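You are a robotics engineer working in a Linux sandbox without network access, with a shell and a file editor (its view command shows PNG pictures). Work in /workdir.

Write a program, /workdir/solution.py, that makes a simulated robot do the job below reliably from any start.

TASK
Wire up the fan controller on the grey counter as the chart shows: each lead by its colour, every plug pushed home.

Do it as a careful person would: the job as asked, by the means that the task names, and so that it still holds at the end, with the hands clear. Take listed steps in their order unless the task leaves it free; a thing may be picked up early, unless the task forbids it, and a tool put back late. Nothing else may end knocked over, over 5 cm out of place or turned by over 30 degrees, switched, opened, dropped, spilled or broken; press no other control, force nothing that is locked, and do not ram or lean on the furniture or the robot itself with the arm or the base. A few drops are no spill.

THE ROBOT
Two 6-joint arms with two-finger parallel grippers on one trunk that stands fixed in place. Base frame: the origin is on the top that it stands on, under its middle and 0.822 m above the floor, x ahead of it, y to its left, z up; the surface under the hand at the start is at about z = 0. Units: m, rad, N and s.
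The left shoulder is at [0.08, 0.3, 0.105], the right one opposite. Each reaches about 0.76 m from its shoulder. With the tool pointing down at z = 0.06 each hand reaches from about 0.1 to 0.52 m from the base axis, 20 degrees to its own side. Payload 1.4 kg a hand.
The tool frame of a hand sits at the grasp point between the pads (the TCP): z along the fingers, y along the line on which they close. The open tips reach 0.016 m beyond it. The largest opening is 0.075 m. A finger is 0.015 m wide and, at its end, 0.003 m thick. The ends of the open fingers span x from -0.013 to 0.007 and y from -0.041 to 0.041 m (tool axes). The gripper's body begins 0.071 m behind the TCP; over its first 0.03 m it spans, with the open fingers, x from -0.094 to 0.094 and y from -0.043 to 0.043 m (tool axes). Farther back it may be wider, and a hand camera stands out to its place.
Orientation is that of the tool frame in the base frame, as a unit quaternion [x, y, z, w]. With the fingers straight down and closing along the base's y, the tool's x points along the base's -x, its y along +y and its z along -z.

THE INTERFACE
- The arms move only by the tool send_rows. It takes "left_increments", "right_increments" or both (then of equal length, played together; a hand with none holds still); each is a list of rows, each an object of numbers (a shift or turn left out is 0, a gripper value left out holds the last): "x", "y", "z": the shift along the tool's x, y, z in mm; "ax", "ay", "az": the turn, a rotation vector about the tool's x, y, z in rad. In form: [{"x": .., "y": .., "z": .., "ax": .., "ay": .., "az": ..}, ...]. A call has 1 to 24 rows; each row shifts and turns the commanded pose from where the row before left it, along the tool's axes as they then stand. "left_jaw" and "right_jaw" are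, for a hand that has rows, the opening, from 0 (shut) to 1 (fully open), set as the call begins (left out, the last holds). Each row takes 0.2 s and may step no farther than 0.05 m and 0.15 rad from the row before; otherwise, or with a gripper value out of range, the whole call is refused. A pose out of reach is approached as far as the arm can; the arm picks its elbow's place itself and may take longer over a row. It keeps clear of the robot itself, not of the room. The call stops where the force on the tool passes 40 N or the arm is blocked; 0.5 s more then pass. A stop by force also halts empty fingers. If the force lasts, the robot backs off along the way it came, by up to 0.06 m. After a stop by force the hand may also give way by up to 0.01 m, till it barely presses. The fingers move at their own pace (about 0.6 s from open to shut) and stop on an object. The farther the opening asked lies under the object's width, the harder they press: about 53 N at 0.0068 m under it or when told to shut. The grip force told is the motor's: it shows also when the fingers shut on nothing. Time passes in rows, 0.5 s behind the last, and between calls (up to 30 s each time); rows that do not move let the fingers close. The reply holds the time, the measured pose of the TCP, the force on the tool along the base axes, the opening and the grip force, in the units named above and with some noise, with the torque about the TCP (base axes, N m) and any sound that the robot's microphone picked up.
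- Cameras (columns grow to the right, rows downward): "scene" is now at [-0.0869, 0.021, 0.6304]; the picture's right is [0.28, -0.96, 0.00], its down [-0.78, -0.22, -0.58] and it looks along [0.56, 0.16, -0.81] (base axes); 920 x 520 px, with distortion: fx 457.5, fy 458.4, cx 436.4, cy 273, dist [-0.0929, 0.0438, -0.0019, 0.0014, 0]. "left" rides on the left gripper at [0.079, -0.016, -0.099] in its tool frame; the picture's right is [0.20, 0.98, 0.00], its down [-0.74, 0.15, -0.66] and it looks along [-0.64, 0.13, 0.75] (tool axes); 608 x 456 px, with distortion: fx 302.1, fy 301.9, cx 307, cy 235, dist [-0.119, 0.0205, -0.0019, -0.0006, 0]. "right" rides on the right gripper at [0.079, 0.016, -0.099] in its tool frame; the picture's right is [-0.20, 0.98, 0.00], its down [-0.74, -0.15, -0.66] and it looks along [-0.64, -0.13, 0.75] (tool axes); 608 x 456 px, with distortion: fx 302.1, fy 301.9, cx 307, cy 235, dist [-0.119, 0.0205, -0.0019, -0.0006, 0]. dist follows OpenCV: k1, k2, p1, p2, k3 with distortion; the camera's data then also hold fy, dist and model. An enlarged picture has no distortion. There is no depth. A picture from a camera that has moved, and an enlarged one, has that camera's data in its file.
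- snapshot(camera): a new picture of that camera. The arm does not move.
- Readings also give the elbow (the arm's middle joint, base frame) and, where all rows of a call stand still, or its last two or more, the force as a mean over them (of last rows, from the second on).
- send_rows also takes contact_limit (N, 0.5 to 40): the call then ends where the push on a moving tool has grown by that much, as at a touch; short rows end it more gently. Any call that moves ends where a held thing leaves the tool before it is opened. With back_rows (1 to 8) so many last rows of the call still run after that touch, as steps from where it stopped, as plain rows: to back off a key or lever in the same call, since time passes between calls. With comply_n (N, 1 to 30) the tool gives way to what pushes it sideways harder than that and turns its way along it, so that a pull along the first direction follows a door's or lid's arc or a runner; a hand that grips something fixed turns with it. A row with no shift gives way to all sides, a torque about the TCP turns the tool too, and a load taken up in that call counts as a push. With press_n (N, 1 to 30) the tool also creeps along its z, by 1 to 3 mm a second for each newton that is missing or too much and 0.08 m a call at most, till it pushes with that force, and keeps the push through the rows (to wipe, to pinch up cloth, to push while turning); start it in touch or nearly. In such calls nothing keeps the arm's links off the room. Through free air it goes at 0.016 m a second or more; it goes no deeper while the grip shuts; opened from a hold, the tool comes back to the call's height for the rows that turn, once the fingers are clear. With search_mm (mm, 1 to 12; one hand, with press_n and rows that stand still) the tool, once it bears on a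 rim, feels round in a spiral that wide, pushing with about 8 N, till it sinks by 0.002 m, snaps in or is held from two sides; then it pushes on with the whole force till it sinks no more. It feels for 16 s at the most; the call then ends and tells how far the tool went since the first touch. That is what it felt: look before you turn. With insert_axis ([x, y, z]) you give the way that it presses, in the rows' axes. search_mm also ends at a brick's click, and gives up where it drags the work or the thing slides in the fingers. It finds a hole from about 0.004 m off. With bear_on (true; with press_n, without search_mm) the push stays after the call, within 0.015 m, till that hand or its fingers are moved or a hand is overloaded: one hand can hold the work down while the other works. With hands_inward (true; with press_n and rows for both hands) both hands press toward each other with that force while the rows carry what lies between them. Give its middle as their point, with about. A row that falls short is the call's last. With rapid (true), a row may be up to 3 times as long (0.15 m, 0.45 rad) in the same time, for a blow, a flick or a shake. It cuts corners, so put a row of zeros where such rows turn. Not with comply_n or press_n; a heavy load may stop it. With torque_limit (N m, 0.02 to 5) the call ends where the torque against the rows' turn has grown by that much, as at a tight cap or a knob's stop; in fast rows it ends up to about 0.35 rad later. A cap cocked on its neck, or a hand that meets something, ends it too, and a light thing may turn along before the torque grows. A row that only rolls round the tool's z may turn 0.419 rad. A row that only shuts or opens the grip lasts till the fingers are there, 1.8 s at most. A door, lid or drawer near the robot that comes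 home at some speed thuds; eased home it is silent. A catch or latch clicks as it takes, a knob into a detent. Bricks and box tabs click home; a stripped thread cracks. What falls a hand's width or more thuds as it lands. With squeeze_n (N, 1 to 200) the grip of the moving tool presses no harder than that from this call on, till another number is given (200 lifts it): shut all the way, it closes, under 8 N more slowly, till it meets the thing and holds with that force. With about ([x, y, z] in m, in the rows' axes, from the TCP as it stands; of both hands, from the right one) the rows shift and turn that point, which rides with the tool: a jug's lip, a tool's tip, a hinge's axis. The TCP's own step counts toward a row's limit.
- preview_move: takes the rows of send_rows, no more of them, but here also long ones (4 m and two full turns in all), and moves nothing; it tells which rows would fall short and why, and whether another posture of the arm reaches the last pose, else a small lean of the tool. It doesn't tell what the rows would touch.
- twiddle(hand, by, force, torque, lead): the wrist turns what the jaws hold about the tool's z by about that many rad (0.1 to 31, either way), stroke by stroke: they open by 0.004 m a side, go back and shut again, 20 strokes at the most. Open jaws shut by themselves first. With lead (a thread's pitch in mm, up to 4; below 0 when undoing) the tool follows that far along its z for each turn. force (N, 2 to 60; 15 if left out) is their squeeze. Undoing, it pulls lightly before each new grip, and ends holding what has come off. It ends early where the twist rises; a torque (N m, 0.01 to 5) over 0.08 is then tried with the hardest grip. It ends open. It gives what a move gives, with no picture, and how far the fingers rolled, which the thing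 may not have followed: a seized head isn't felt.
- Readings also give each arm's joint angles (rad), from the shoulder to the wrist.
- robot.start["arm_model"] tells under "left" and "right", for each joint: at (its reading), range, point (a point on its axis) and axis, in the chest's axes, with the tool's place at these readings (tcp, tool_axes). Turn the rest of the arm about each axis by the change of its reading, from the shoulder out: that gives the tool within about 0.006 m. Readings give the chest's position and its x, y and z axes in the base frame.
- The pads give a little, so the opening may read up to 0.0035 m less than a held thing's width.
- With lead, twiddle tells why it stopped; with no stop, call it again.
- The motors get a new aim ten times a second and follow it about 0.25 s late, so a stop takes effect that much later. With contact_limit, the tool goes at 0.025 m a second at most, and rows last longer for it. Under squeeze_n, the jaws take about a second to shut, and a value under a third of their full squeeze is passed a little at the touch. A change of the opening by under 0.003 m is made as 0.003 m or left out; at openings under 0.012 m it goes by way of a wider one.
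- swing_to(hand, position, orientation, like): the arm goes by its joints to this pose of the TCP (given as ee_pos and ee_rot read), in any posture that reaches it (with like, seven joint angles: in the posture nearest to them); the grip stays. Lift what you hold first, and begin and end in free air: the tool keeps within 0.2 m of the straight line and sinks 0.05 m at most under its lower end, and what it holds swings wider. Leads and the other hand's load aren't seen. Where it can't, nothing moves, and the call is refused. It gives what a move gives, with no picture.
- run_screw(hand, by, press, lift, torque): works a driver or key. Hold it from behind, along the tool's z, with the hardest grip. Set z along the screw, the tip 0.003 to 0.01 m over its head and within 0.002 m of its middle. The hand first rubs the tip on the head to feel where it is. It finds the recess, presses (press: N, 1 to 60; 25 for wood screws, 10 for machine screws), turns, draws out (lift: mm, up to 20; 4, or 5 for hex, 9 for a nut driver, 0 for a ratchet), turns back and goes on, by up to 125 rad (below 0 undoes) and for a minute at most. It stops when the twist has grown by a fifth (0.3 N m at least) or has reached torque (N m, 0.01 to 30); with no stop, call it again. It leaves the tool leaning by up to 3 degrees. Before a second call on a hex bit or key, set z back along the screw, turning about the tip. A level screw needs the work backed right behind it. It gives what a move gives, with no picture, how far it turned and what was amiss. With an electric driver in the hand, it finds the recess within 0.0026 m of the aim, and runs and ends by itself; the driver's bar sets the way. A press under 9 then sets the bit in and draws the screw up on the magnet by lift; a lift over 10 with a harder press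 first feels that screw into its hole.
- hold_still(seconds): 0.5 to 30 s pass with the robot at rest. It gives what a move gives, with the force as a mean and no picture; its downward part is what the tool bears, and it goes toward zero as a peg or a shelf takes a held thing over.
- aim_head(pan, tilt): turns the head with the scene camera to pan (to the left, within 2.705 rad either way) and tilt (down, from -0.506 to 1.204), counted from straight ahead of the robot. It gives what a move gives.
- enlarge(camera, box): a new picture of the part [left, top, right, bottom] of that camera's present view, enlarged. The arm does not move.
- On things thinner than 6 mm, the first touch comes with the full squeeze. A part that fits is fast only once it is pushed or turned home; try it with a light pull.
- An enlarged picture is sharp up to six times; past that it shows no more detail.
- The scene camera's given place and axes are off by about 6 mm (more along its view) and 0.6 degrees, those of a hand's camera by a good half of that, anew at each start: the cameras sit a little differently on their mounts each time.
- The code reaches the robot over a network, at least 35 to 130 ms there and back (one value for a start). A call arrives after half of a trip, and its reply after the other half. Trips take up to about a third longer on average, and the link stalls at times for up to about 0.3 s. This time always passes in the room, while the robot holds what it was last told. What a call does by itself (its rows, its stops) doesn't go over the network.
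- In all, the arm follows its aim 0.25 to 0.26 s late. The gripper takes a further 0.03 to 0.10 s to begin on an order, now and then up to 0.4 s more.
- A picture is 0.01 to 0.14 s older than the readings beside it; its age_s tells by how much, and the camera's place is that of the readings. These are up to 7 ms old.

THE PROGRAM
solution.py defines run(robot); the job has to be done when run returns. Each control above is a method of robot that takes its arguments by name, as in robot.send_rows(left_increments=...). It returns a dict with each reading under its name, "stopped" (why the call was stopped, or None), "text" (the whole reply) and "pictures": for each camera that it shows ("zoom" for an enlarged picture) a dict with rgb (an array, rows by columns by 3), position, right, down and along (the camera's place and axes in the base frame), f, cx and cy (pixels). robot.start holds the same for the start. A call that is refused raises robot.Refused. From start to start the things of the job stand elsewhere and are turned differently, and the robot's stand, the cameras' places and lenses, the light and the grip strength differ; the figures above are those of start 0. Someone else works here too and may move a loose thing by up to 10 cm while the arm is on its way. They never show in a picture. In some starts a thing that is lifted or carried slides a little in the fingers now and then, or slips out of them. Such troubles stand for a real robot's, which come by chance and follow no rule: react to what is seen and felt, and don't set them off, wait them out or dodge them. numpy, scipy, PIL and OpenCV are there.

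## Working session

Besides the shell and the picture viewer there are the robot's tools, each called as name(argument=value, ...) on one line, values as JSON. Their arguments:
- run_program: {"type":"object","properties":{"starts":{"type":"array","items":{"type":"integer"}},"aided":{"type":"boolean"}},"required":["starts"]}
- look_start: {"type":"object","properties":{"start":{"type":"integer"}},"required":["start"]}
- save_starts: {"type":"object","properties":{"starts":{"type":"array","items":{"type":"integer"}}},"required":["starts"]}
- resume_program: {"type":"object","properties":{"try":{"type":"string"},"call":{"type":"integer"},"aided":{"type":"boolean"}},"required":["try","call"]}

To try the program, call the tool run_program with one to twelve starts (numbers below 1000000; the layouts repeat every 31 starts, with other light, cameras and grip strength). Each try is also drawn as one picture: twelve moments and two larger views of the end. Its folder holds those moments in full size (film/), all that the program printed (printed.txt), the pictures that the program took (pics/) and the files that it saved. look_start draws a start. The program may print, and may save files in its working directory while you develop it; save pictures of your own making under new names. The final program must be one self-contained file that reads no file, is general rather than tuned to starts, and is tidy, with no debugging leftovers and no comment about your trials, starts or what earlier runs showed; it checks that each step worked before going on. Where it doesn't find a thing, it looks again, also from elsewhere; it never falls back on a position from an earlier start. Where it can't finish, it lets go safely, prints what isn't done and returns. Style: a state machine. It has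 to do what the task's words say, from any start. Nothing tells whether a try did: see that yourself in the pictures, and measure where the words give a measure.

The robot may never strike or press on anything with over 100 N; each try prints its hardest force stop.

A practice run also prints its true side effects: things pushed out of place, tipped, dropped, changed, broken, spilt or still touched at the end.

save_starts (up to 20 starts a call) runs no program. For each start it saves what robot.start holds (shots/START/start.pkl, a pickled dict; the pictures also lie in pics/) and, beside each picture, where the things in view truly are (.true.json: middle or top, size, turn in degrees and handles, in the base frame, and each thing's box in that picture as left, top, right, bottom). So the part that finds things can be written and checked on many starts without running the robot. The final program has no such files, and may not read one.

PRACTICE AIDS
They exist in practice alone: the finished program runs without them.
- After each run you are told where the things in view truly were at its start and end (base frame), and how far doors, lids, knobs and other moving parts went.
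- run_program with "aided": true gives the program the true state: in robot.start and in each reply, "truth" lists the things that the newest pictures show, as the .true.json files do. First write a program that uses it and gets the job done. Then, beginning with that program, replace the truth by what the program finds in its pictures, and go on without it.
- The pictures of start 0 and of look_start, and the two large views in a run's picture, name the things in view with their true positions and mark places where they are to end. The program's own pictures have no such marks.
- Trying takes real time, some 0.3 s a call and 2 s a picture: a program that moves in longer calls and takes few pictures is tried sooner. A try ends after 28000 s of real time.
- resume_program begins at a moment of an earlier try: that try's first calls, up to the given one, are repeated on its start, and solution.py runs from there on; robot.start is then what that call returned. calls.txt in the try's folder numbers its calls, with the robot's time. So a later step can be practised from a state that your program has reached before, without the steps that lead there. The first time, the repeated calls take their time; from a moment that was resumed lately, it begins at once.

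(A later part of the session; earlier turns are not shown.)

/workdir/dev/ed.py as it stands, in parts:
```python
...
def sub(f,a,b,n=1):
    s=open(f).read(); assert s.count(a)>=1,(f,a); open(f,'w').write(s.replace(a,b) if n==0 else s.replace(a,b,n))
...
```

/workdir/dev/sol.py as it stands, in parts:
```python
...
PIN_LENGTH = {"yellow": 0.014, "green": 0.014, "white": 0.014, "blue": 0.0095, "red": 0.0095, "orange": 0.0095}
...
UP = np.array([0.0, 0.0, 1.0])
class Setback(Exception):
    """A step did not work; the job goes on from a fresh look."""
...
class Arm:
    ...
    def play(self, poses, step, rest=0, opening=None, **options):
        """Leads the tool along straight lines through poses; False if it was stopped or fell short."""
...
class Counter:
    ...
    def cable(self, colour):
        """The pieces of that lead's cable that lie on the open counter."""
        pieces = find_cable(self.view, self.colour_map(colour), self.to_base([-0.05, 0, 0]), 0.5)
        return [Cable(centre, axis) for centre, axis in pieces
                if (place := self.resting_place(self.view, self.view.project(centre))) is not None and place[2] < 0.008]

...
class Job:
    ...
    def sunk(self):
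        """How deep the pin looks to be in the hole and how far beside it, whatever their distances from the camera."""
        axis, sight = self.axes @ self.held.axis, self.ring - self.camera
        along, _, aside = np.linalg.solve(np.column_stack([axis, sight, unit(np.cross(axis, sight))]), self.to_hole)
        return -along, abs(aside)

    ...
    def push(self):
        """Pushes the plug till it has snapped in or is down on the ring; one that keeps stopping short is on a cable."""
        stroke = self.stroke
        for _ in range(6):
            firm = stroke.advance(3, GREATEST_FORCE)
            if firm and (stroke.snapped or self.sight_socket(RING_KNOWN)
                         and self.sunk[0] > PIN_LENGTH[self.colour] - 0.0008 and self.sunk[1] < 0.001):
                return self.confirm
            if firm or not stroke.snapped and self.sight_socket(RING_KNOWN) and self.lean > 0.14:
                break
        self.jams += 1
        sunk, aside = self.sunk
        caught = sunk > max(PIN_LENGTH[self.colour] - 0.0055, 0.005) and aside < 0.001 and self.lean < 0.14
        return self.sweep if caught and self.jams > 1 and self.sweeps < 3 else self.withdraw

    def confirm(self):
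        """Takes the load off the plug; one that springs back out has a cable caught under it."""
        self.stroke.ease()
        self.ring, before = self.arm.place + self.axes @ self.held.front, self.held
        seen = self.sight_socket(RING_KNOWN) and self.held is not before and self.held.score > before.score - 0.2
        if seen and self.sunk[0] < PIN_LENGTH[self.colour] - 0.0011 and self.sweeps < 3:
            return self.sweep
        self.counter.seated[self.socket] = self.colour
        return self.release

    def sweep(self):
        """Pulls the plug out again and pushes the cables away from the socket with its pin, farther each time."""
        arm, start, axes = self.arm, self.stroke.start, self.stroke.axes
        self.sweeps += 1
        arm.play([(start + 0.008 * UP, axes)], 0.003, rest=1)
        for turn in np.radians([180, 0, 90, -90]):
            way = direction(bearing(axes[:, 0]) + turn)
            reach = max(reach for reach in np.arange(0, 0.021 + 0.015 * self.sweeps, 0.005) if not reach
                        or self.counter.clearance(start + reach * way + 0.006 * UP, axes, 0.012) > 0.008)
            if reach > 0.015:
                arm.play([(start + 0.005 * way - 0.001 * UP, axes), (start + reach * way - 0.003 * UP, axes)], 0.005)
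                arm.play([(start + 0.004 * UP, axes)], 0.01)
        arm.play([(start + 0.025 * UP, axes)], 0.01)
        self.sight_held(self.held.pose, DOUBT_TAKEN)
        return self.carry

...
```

```bash
cd /workdir; python - <<'EOF'
import sys
sys.path.insert(0,'dev')
from ed import *
sub(J,'''        caught = sunk > max(PIN_LENGTH[self.colour] - 0.0055, 0.005) and aside < 0.001 and self.lean < 0.14
        return self.sweep if caught and self.jams > 1 and self.sweeps < 3 else self.withdraw
''','''        caught = sunk > max(PIN_LENGTH[self.colour] - 0.0065, 0.005) and aside < 0.001 and self.lean < 0.14
        return self.sweep if caught else self.withdraw
''')
sub(J,'''one that keeps stopping short is on a cable.''','''one that stops just short bears on a cable.''')
sub(J,'''        if seen and self.sunk[0] < PIN_LENGTH[self.colour] - 0.0011 and self.sweeps < 3:
            return self.sweep
''','''        short = seen and self.sunk[0] < PIN_LENGTH[self.colour] - 0.0011
        if short and (self.sweeps < 3 or self.attempts[self.colour] < 12):
            return self.sweep
''')
sub(J,'''        arm.play([(start + 0.008 * UP, axes)], 0.003, rest=1)
        for turn in np.radians([180, 0, 90, -90]):
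''','''        arm.play([(start + 0.008 * UP, axes)], 0.003, rest=1)
        if self.sweeps > 3:
            raise Setback("a cable stays caught under the plug")
        for turn in np.radians([180, 0, 90, -90]):
''')
EOF
sh dev/build.sh; cp dev/sol.py solution.py; python -c "import solution"; cp -r dev/parts dev/parts_073; cat dev/parts/20_vision.py
```

```text
# --------------------------------------------------------------------------- pictures

class View:
    """A picture with its pinhole camera."""

    def __init__(self, rgb, origin, axes, focal, centre):
        self.rgb, self.origin, self.axes = rgb, np.array(origin, float), np.array(axes, float)
        self.focal, self.centre = float(focal), np.array(centre, float)

    @classmethod
    def of(cls, picture):
        return cls(np.asarray(picture["rgb"], np.float32), picture["position"],
                   [picture["right"], picture["down"], picture["along"]],
                   picture["f"], (picture["cx"], picture["cy"]))

    def project(self, points):
        local = (np.asarray(points, float) - self.origin) @ self.axes.T
        return self.centre + self.focal * local[..., :2] / np.maximum(local[..., 2:], 1e-3)

    def ray(self, pixels):
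        flat = (np.asarray(pixels, float) - self.centre) / self.focal
        return unit(flat @ self.axes[:2] + self.axes[2])

    def at_height(self, pixels, height):
        ray = self.ray(pixels)
        return self.origin + ray * (height - self.origin[2]) / np.minimum(ray[..., 2:], -1e-3)

    def scale(self, point):
        """Pixels to a metre at this point."""
        return self.focal / max((point - self.origin) @ self.axes[2], 0.02)

    def around(self, point, half):
        """The part of the picture within half pixels of a point."""
        left, top = corner = np.maximum(self.project(point).astype(int) - half, 0)
        return View(self.rgb[top:top + 2 * half, left:left + 2 * half], self.origin, self.axes, self.focal,
                    self.centre - corner)

    def colour_map(self, colour, grey, close=False):
        """How much each pixel looks like that lead (0 to 1); grey is the counter's colour in this camera.

        In a close view white may be shaded: every grey counts as 1 and what is brighter than its surroundings as 2.
        """
        rgb = np.minimum(cv2.GaussianBlur(self.rgb, (0, 0), 0.7) / grey, 255 / grey.max()).astype(np.float32)
        hue, saturation, value = cv2.split(cv2.cvtColor(rgb, cv2.COLOR_RGB2HSV))
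        if colour == "white":
            if close:
                return (ramp(value, 0.15, 0.3) * ramp(saturation, 0.45, 0.3)
                        * (1 + ramp(value / np.median(value), 1.15, 1.45)))
            brightness = rgb.mean(axis=2)
            sheen = np.maximum(cv2.medianBlur(np.minimum(80 * brightness, 255).astype(np.uint8), 71) / np.float32(80), 1)
            return ramp(brightness / sheen, 1.13, 1.32) * ramp(saturation, 0.30, 0.20)
        low, high = HUES[colour]
        hue = (hue + 60) % 360 - 60
        if colour == "orange" and close:
            high += 11 * ramp(self.rgb[..., 0], 232, 244)  # where red is at its limit, orange looks yellowish
        return (ramp(hue, low - 3, low + 2) * ramp(hue, high + 3, high - 2)
                * ramp(saturation * np.maximum(value, 1), 0.2, 0.4) * ramp(value, 0.2, 0.4))

    def edge_map(self, floor=0.035):
        """Edge tensors (xx, xy, yy) that reach 1 on any clear edge, faint or strong."""
        image = cv2.GaussianBlur(np.sqrt(self.rgb + 10), (0, 0), 1.2)
        dx, dy = (cv2.Sobel(image, cv2.CV_32F, i, 1 - i, scale=0.125) for i in (1, 0))
        tensor = np.dstack([(a * b).mean(axis=2) for a, b in ((dx, dx), (dx, dy), (dy, dy))])
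        strongest = cv2.dilate(tensor[..., 0] + tensor[..., 2], np.ones((7, 7), np.uint8))
        return tensor / (strongest + floor ** 2)[..., None]


def stitch(views):
    """One view from several overlapping enlargements of the same camera, brought to the first one's exposure."""
    focal = views[0].focal
    low = np.min([-view.centre / view.focal for view in views], axis=0)
    high = np.max([(np.array(view.rgb.shape[1::-1]) - view.centre) / view.focal for view in views], axis=0)
    width, height = ((high - low) * focal).astype(int)
    rgb = np.zeros((height, width, 3), np.float32)
    for view in views:
        scale = focal / view.focal
        placing = np.column_stack([scale * np.eye(2), -low * focal - scale * view.centre])
        part = cv2.warpAffine(view.rgb + 1, placing, (width, height), borderValue=(np.nan,) * 3)
        inside = np.isfinite(part[..., 0])
        shared = inside & (rgb[..., 0] > 0)
        rgb[inside] = part[inside] * (np.median(rgb[shared] / part[shared], axis=0) if shared.any() else 1)
    return View(rgb, views[0].origin, views[0].axes, focal, -low * focal)


def sample(image, pixels):
    """The image's values at any array of pixels."""
    count = pixels.size // 2
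    rows = np.zeros((-(-count // 1024), 1024, 2), np.float32)
    rows.reshape(-1, 2)[:count] = pixels.reshape(-1, 2)
    values = cv2.remap(image, rows, None, cv2.INTER_LINEAR).reshape(-1, *image.shape[2:])
    return values[:count].reshape(pixels.shape[:-1] + image.shape[2:])


def widen(edges, sigma):
    """An edge map whose edges are felt from farther off; crowded ones count no more than one."""
    tensor = cv2.GaussianBlur(edges, (0, 0), sigma) * np.float32(np.hypot(1, sigma / 1.2))
    return tensor / np.maximum(tensor[..., :1] + tensor[..., 2:], 1)


def edge_support(edges, starts, ends, count):
    """Mean edge strength along image segments, counting only edges that run along them."""
    steps = (np.arange(count)[:, None] + 0.5) / count
    tensor = sample(edges, starts[..., None, :] + (ends - starts)[..., None, :] * steps).mean(axis=-2)
    dx, dy = np.moveaxis(unit(ends - starts), -1, 0)
    return tensor[..., 0] * dy * dy - 2 * tensor[..., 1] * dx * dy + tensor[..., 2] * dx * dx


def climb(score, start, spread, rounds=10, count=160):
    """Cross-entropy search for the parameters with the highest score."""
    random = np.random.default_rng(1)
    best = mean = np.array(start, float)
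    spread = np.array(spread, float)
    shape, top = np.eye(len(mean)), -np.inf
    for _ in range(rounds):
        steps = random.standard_normal((count, len(mean))) @ np.linalg.cholesky(shape).T
        trials = np.vstack([best, mean, mean + steps * spread])
        scores = score(trials)
        order = np.argsort(-scores)[:count // 7]
        best, top = trials[order[0]], scores[order[0]]
        offsets = (trials[order] - mean) / spread
        shape = 0.25 * shape + 0.75 * offsets.T @ offsets / len(order) + 1e-10 * np.eye(len(mean))
        mean = trials[order].mean(axis=0)
    return best, top


# --------------------------------------------------------------------------- plugs in pictures

def facing_frame(view, centres, axes):
    """Unit vectors across a plug: one sideways in the picture, one toward the camera."""
    side = unit(np.cross(axes, view.origin - centres))
    return side, np.cross(side, axes)


def outline_score(view, mask, centres, axes, gap):
    """How well plug bodies (axes point to the pin) fill a colour map, with gap metres of play."""
    side, toward = facing_frame(view, centres, axes)
    slant = np.sum(axes * unit(view.origin - centres), axis=1)[:, None]
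    stretch = 1 / np.sqrt(np.maximum(1 - slant ** 2, 0.15))
    along, cap = np.linspace(-1, 1, 6) * (BODY / 2 - 0.002), np.array([-0.7, 0, 0.7])

    def colour(lengthwise, across, depth=0.0):
        lengthwise, across, depth = (np.broadcast_to(part, np.broadcast(lengthwise, across, depth, slant).shape)
                                     for part in (lengthwise, across, depth))
        points = (centres[:, None] + lengthwise[..., None] * axes[:, None]
                  + across[..., None] * side[:, None] + depth[..., None] * toward[:, None])
        return sample(mask, view.project(points)).mean(axis=1)

    def end(sign, shift):
        bulge = -sign * np.sign(slant) * np.sqrt(1 - cap ** 2) * RADIUS
        return sign * (BODY / 2 + shift * stretch), cap * RADIUS, bulge

    flanks = [colour(along, sign * (RADIUS - gap)) - colour(along, sign * (RADIUS + gap)) for sign in (1, -1)]
    front = colour(*end(1, -gap)) - colour(*end(1, gap))
    shoulders = colour(*end(-1, -gap)) - sum(colour(-BODY / 2 - (gap + 0.002) * stretch, sign * (RADIUS + 0.0003))
                                             for sign in (1, -1)) / 2
    tail = colour(-BODY / 2 - np.array([0.004, 0.008, 0.012, 0.016]), 0.0)
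    nose = colour(BODY / 2 + RADIUS * abs(slant) * stretch + np.array([0.004, 0.008]), 0.0)
    return (1.5 * sum(flanks) + 1.5 * front + shoulders + 1.5 * tail + colour(along, 0.0) - 0.7 * nose) / 8


def find_plugs(view, mask, resting_place, depth_doubt=0.002):
    """All plug-shaped parts of a colour map, best first, as (score, centre, axis).

    resting_place(pixel) tells where a plug seen at that pixel would lie.
    """
    thickness = cv2.distanceTransform((mask > 0.4).astype(np.uint8), cv2.DIST_L2, 5)
    smooth = cv2.GaussianBlur(thickness, (0, 0), 1.5)
    rows, columns = np.nonzero((smooth >= cv2.dilate(smooth, np.ones((5, 5), np.uint8))) & (thickness > 2))
    seeds = []
    for index in np.argsort(-thickness[rows, columns]):
        place = resting_place(np.array([columns[index], rows[index]]))
        if place is None or not 0.0022 < thickness[rows[index], columns[index]] / view.scale(place) < 0.011:
            continue
        if len(seeds) < 120 and all(norm(place - other) > 0.009 for other in seeds):
            seeds.append(place)
    heading, rise, shift = (grid.ravel() for grid in np.meshgrid(
        np.radians(np.arange(0, 360, 10)), [0, -0.6, -1.1], np.linspace(-0.009, 0.009, 7)))
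    found = []
    for seed in seeds:
        axes = direction(heading, rise)
        centres = seed + shift[:, None] * axes
        scores = outline_score(view, mask, centres, axes, 0.002) + 0.05 * rise
        best = scores.argmax()
        if scores[best] < 0.4:
            continue
        basis = np.vstack([view.axes[:2], unit(seed - view.origin)])

        def score(trials, gap):
            return (outline_score(view, mask, centres[best] + trials[:, :3] @ basis, direction(*trials[:, 3:].T), gap)
                    - 0.01 * (trials[:, 2] / depth_doubt) ** 2 - 0.08 * abs(trials[:, 4]))

        pose = [0, 0, 0, heading[best], rise[best]]
        pose, _ = climb(lambda t: score(t, 0.0014), pose, [0.002, 0.002, depth_doubt, 0.12, 0.2], 6, 100)
        value = score(pose[None], 0.0018)[0]
        pose, _ = climb(lambda t: score(t, 0.0007), pose, [0.0007, 0.0007, depth_doubt / 2, 0.04, 0.1], 6, 100)
        found.append((value, centres[best] + pose[:3] @ basis, direction(*pose[3:])))
    found.sort(key=lambda plug: -plug[0])
    distinct = []
    for plug in found:
        if all(norm(view.project(plug[1]) - view.project(other[1])) > 0.0095 * view.scale(plug[1])
               for other in distinct):
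            distinct.append(plug)
    return distinct


def find_cable(view, mask, middle, reach):
    """Straight pieces of cable round a point, taken to lie on the counter, as (centre, axis); the clearest first."""
    steps = np.arange(-reach, reach, 0.0015)
    points = lattice(middle[0] + steps, middle[1] + steps, [CABLE_RADIUS])
    points = points[sample(mask, view.project(points)) > 0.6]
    if not len(points):
        return []
    axes = direction(np.radians(np.arange(0, 180, 12)))
    lines = points[:, None, None] + np.linspace(-0.011, 0.011, 7)[:, None] * axes[:, None]
    core, left, right = (sample(mask, view.project(lines + aside * np.cross(UP, axes)[:, None])).mean(axis=2)
                         for aside in (0, 0.0045, -0.0045))
    scores, pieces = core - (left + right) / 2, []
    for index in np.argsort(-scores.max(axis=1)):
        if scores[index].max() > 0.65 and all(norm(points[index] - centre) > 0.012 for centre, _ in pieces):
            pieces.append((points[index], axes[scores[index].argmax()]))
    return pieces


def fit_hand_camera(views):
    """Where a hand camera truly sits (tool frame), from the edges of the open fingers; also the fit's score."""
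    edges = sum(view.edge_map() for view in views) / len(views)
    lines = np.concatenate([FINGER_EDGES, FINGER_EDGES * [1, -1, 1]])

    def score(shifts, edges):
        ends = views[0].project(lines - shifts[:, None, None, :])
        return edge_support(edges, ends[:, :, 0], ends[:, :, 1], 12).mean(axis=1)

    grid = lattice(*[np.linspace(-0.012, 0.012, 21)] * 3)
    fits = [climb(lambda shifts: score(shifts, edges), shift, [0.0007] * 3, 6, 80)
            for shift in grid[np.argsort(-score(grid, widen(edges, 3)))[:8]]]
    shift, value = max(fits, key=lambda fit: fit[1])
    return views[0].origin + shift, value


def ridge_points(view, fronts, axes, rolls, behind):
    """The picture's points of a plug's four nearest ridges, at these distances behind its front."""
    side, toward = facing_frame(view, fronts, axes)
    turns = (wrap(6 * rolls[:, None]) / 6 + np.arange(4) * np.pi / 3)[..., None]
    corners = fronts[:, None] + CORNER_RADIUS * (np.cos(turns) * side[:, None] + np.sin(turns) * toward[:, None])
    return [view.project(corners - length * axes[:, None]) for length in behind]


def line_support(edges, corners, count):
    """Mean edge strength along lines through corners."""
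    return np.average(edge_support(edges, corners[:, :-1], corners[:, 1:], count), axis=1,
                      weights=norm(np.diff(corners, axis=1), axis=-1) + 1e-6)


def plug_edges(view, edges, colour, fronts, axes, rolls, bare):
    """How well a plug's sides (so far as they are bare), ridges, ends, pin and boot lie on edges, and none on its faces."""
    front, near, farther, middle, back = ridge_points(view, fronts, axes, rolls, (0, 0.002, 0.0035, bare * BODY, BODY))
    sideways = facing_frame(view, fronts, axes)[0][:, None] * [[1], [-1]]
    root, tip, heel, tail = (view.project((fronts + along * axes)[:, None] + radius * sideways) for along, radius in (
        (0.3 * PIN_LENGTH[colour], PIN_RADIUS[colour]), (PIN_LENGTH[colour] - 0.002, PIN_RADIUS[colour]), *BOOT))

    def lengthwise(starts, ends):
        return edge_support(edges, starts, ends, 10).mean(axis=1)

    def crosswise(corners):
        return line_support(edges, corners, 6)

    return (2 * lengthwise(front[:, ::3], middle[:, ::3]) + 1.5 * lengthwise(front[:, 1:3], back[:, 1:3])
            + lengthwise(root, tip) + 2.5 * crosswise(front) + bare * (1.8 * crosswise(back) + lengthwise(heel, tail))
            - 1.2 * np.maximum(crosswise(near), crosswise(farther))) / (7 + 2.8 * bare)


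def plug_ends(view, edges, colour, fronts, axes, rolls):
    """How well the pin's tapered tip and the body's chamfered rear lie on edges; they tell the foreshortening."""
    side, toward = (vectors[:, None] for vectors in facing_frame(view, fronts, axes))
    slant = np.sum(axes * unit(fronts - view.origin), axis=1)[:, None]

    def circle(along, radius, turns):
        offsets = along[..., None] * axes[:, None] + radius[..., None] * (
            np.cos(turns)[..., None] * side + np.sin(turns)[..., None] * toward)
        return view.project(fronts[:, None] + offsets)

    outward, length, radius = np.radians(np.linspace(15, 165, 7)), PIN_LENGTH[colour], PIN_RADIUS[colour]
    sideways, forward = np.cos(outward), np.sin(outward)
    on_end = TAPER * np.sqrt(1 - slant ** 2) * forward > (1 - TIP_SHARE) * radius * np.hypot(sideways, forward * slant)
    tip = circle(length - TAPER * ~on_end, radius * np.where(on_end, TIP_SHARE, 1), np.arctan2(forward * slant, sideways))
    turns = np.radians(np.linspace(55, 125, 7))
    hexagon = CORNER_RADIUS * np.cos(np.pi / 6) / np.cos((turns - rolls[:, None]) % (np.pi / 3) - np.pi / 6)
    rear = [circle(np.array(-BODY - cut), hexagon - cut, turns) for cut in (0, CHAMFER)]
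    return 0.4 * line_support(edges, tip, 3) + 0.3 * sum(line_support(edges, line, 3) for line in rear)


def plug_likeness(view, edges, mask, colour, fronts, axes, rolls, bare, gap=0.0012):
    """How well a plug fits a close picture: its edges, its colour, and how sharply that ends at its sides and front."""
    side, toward = facing_frame(view, fronts, axes)
    slant = np.sign(np.sum(axes * (view.origin - fronts), axis=1))[:, None]
    along, across = np.tile([0.15, 0.45, 0.75], 2) * bare * BODY, np.repeat([1, -1], 3)
    cap = np.array([-0.8, -0.55, 0.55, 0.8])

    def tint(lengthwise, sideways, depth):
        points = (fronts[:, None] + lengthwise[:, None] * axes[:, None]
                  + sideways[:, None] * side[:, None] + depth[..., None] * toward[:, None])
        return sample(mask, view.project(points)).mean(axis=1)

    bulge = -slant * np.sqrt(1 - cap ** 2) * RADIUS
    sides = tint(-along, across * (RADIUS - gap), 0 * along) - tint(-along, across * (RADIUS + gap), 0 * along)
    front = tint(0 * cap - gap, cap * RADIUS, bulge) - tint(0 * cap + gap, cap * RADIUS, bulge)
    face = tint(-np.array([gap, gap, *along[:3]]), np.array([-0.2, 0.2, 0, 0, 0]) * RADIUS, np.full(5, RADIUS))
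    shape = plug_edges(view, edges, colour, fronts, axes, rolls, bare)
    return shape + 0.4 * np.clip((sides + front) / 2, shape, 1) + 0.4 * np.minimum(face - 1, 0)


def fit_loose_plug(view, mask, colour, centre, axis, reach, turn, depth_doubt):
    """Centre, axis and score of the plug that lies within reach of centre and within a turn of axis."""
    edges, sight = view.edge_map(), unit(centre - view.origin)
    coarse, wide = (widen(edges, size * view.scale(centre)) for size in (0.001, 0.0005))

    def pose(trials):
        return centre + trials[:, :3] @ [[1, 0, 0], [0, 1, 0], sight], direction(*trials[:, 3:5].T)

    def likeness(trials, edges):
        centres, axes = pose(trials)
        return plug_likeness(view, edges, mask, colour, centres + BODY / 2 * axes, axes, trials[:, 5], 1)

    def score(trials, edges):
        return (likeness(trials, edges) - 0.02 * (trials[:, 2] / depth_doubt) ** 2 - 0.15 * abs(trials[:, 4])
                - 2 * norm(trials[:, :2], axis=1))

    span = np.arange(-reach, reach, 0.0017)
    grid = lattice(span, span, [0], bearing(axis) + np.arange(-turn, turn + 0.01, 0.15), [0, -0.6], [0.25])
    grid = grid[(norm(grid[:, :2], axis=1) < reach) & (sample(mask, view.project(pose(grid)[0])) > 0.3)]
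    if not len(grid):
        return centre, axis, 0
    by_edges, by_outline = np.hstack([(score(part, coarse), outline_score(view, mask, *pose(part), 0.002))
                                      for part in np.array_split(grid, 1 + len(grid) // 4000)])
    fits = []
    for weight in (1, 0) * 4:
        trial = grid[(by_edges + weight * by_outline).argmax()]
        by_edges[norm((grid - trial) * [1, 1, 0, 0.01, 0.006, 0], axis=1) < 0.004] = -9
        trial, _ = climb(lambda t: score(t, wide), trial, [0.001, 0.001, depth_doubt, 0.07, 0.2, 0.3], 8, 120)
        fits.append(climb(lambda t: score(t, edges), trial, [0.0003, 0.0003, depth_doubt / 3, 0.015, 0.07, 0.08], 8, 120))
        if fits[-1][1] > 0.85:
            break
    trial = max(fits, key=lambda fit: fit[1])[0][None]
    return *(part[0] for part in pose(trial)), likeness(trial, edges)[0]


def held_pose(trials):
    """Front face centre and axis (tool frame) of a plug in the fingers, from reach, offset, side, angle and slew."""
    reach, offset, side, angle, slew = trials.T[:5]
    axes = unit(np.stack([np.sin(angle), slew, np.cos(angle)], axis=-1))
    across = np.stack([np.cos(angle), 0 * angle, -np.sin(angle)], axis=-1)
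    return PINCH + reach[:, None] * axes + offset[:, None] * across + side[:, None] * [0, 1, 0], axes


def foreshortened(view, pose, turns):
    """Poses of a held plug that are turned toward or away from the camera, with its front edge the same in the picture."""
    front, axis = held_pose(pose[None])
    toward = facing_frame(view, front, axis)[1]
    cos, sin = np.cos(turns)[:, None], np.sin(turns)[:, None]
    axes = cos * axis + sin * toward
    x, y, z = (front + RADIUS * (toward - cos * toward + sin * axis) - PINCH).T
    angle, flat = np.arctan2(axes[:, 0], axes[:, 2]), norm(axes[:, ::2], axis=1)
    reach = (x * np.sin(angle) + z * np.cos(angle)) / flat
    return np.column_stack([reach, x * np.cos(angle) - z * np.sin(angle), y - reach * axes[:, 1], angle,
                            axes[:, 1] / flat, np.full(len(turns), pose[5])])


def fit_held_plug(view, mask, colour, usual, doubt):
    """Pose parameters of the plug in the fingers (view in the tool frame), and the fit's score."""
    edges = view.edge_map()
    wide = widen(edges, 3)

    def likeness(trials, edges):
        return plug_likeness(view, edges, mask, colour, *held_pose(trials), trials[:, 5], 0.4)

    def score(trials, edges):
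        return (likeness(trials, edges) + 0.4 * plug_ends(view, edges, colour, *held_pose(trials), trials[:, 5])
                - 0.02 * (((trials - usual * [1, 1, 0, 1, 0, 0])[:, :5] / doubt) ** 2).sum(axis=1))

    def polish(pose):
        return climb(lambda t: score(t, edges), pose, [0.0003, 0.0005, 0.0002, 0.02, 0.008, 0.04], 10)

    def refine(pose):
        return polish(climb(lambda t: score(t, wide), pose, [0.0012, 0.0015, 0.0006, min(doubt[3], 0.1), 0.02, 0.15], 8)[0])

    fits = [refine(usual)]
    if fits[0][1] < 0.85:
        trials = usual + np.random.default_rng(1).standard_normal((8000, 6)) * [*doubt * [1.3, 0.7, 0.7, 1, 0.7], 1]
        fits += [refine(trial) for trial in trials[np.argsort(-score(trials, widen(edges, 5)))[:2]]]
    trials = foreshortened(view, max(fits, key=lambda fit: fit[1])[0], np.radians(np.arange(-20, 20, 0.5)))
    scores = score(trials, edges)
    peaks = np.flatnonzero((scores >= np.roll(scores, 1)) & (scores >= np.roll(scores, -1)))
    fits += [polish(trials[peak]) for peak in peaks[np.argsort(-scores[peaks])[:3]]]
    pose = max(fits, key=lambda fit: fit[1])[0]
    return pose, likeness(pose[None], edges)[0]


# --------------------------------------------------------------------------- sockets in pictures

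def ring_points(centres, leans, radius, count=48):
    turns = np.linspace(0, 2 * np.pi, count, endpoint=False)
    flat = np.stack([np.cos(turns), np.sin(turns)], axis=-1) * radius
    return centres[:, None] + np.concatenate([np.broadcast_to(flat, (len(centres), count, 2)),
                                              -(leans @ flat.T)[..., None]], axis=-1)


def fit_ring(view, guess, radius, doubt, hidden, grey):
    """Centre and upward normal of the socket's ring near guess, and the share of its rim that was seen.

    doubt tells how far off the guess may be across the view, along it and in lean; hidden marks the held plug's pixels.
    """
    edges = view.edge_map(0.02) * ~hidden[..., None]
    smooth = cv2.GaussianBlur((view.rgb * grey.mean() / grey).astype(np.float32), (0, 0), 1.5) + 20
    pale, plain = np.log(smooth.min(axis=2)), ramp(smooth.min(axis=2) / smooth.max(axis=2), 0.55, 0.75)
    basis = np.vstack([view.axes[:2], unit(guess - view.origin)])
    reach, depth, lean = doubt

    def score(trials, edges, gap):
        centres, leans = guess + trials[:, :3] @ basis, trials[:, 3:]
        rim, inner, outer = (view.project(ring_points(centres, leans, radius + shift)) for shift in (0, -gap, gap))
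        tangent = unit(np.roll(rim, -1, axis=1) - np.roll(rim, 1, axis=1))
        brighter = ramp(sample(pale, inner) - sample(pale, outer), 0, 0.05) * sample(plain, inner)
        seen = (edge_support(edges, rim - tangent, rim + tangent, 1) * (0.3 + 0.7 * brighter)).mean(axis=1)
        return seen - 0.02 * ((trials[:, 2:] / [depth, lean, lean]) ** 2).sum(axis=1)

    span = np.arange(-reach, reach, 0.0007)
    grid = lattice(span, span, [-depth, 0, depth] if depth > 0.01 else [0], [0], [0])
    wide = widen(edges, 0.0006 * view.scale(guess))
    scores = np.concatenate([score(part, wide, 0.0015) for part in np.array_split(grid, 1 + len(grid) // 8000)])
    spread, fits = np.array([0.0005, 0.0005, depth / 2, lean / 2, lean / 2]), []
    for _ in range(3):
        pose = grid[scores.argmax()]
        scores[norm(grid[:, :2] - pose[:2], axis=1) < 0.004] = -1
        pose, _ = climb(lambda t: score(t, wide, 0.0012), pose, spread, 6, 120)
        fits.append(climb(lambda t: score(t, edges, 0.0008), pose, 0.4 * spread, 10, 120))
        if fits[-1][1] > 0.6:
            break
    pose, value = max(fits, key=lambda fit: fit[1])
    return guess + pose[:3] @ basis, unit(np.array([*pose[3:], 1])), value


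def fit_panel(view):
    """Place of the controller's middle socket, the turn of the panel and the fit's score, from the scene picture."""
    step = 0.001
    xs, ys = np.arange(0.15, 0.72, step), np.arange(-0.45, 0.70, step)
    plane = np.stack(np.broadcast_arrays(xs[:, None], ys, TOP), axis=-1)
    top_view = sample(view.rgb.min(axis=2), view.project(plane))
    radius = np.hypot(*np.mgrid[-13:14, -13:14]) * step
    ring = (ramp(radius, RING_RADIUS + 0.0007, RING_RADIUS - 0.0007) * ramp(radius, 0.001, 0.004)).astype(np.float32)
    likeness = np.maximum(np.pad(cv2.matchTemplate(top_view, ring, cv2.TM_CCOEFF_NORMED), 13), 0) ** 2
    layout = np.array(list(SOCKETS.values()))

    def score(trials, image):
        cos, sin = trials[:, 3:] * np.cos(trials[:, 2:3]), trials[:, 3:] * np.sin(trials[:, 2:3])
        x = trials[:, :1] + cos * layout[:, 0] - sin * layout[:, 1]
        y = trials[:, 1:2] + sin * layout[:, 0] + cos * layout[:, 1]
        return sample(image, np.stack([y - ys[0], x - xs[0]], axis=-1) / step).mean(axis=1)

    grid = lattice(np.arange(0.18, 0.48, 0.004), np.arange(-0.05, 0.40, 0.004), np.linspace(-0.2, 0.2, 21), [1])
    wide = cv2.GaussianBlur(cv2.dilate(likeness, np.ones((5, 5), np.uint8)), (0, 0), 2)
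    scores = np.concatenate([score(part, wide) for part in np.array_split(grid, 10)])
    pose, _ = climb(lambda trials: score(trials, wide), grid[scores.argmax()], [0.002, 0.002, 0.01, 0.01], 6)
    pose, value = climb(lambda trials: score(trials, likeness), pose, [0.001, 0.001, 0.004, 0.004], 8)
    return pose[:2], pose[2], value
```

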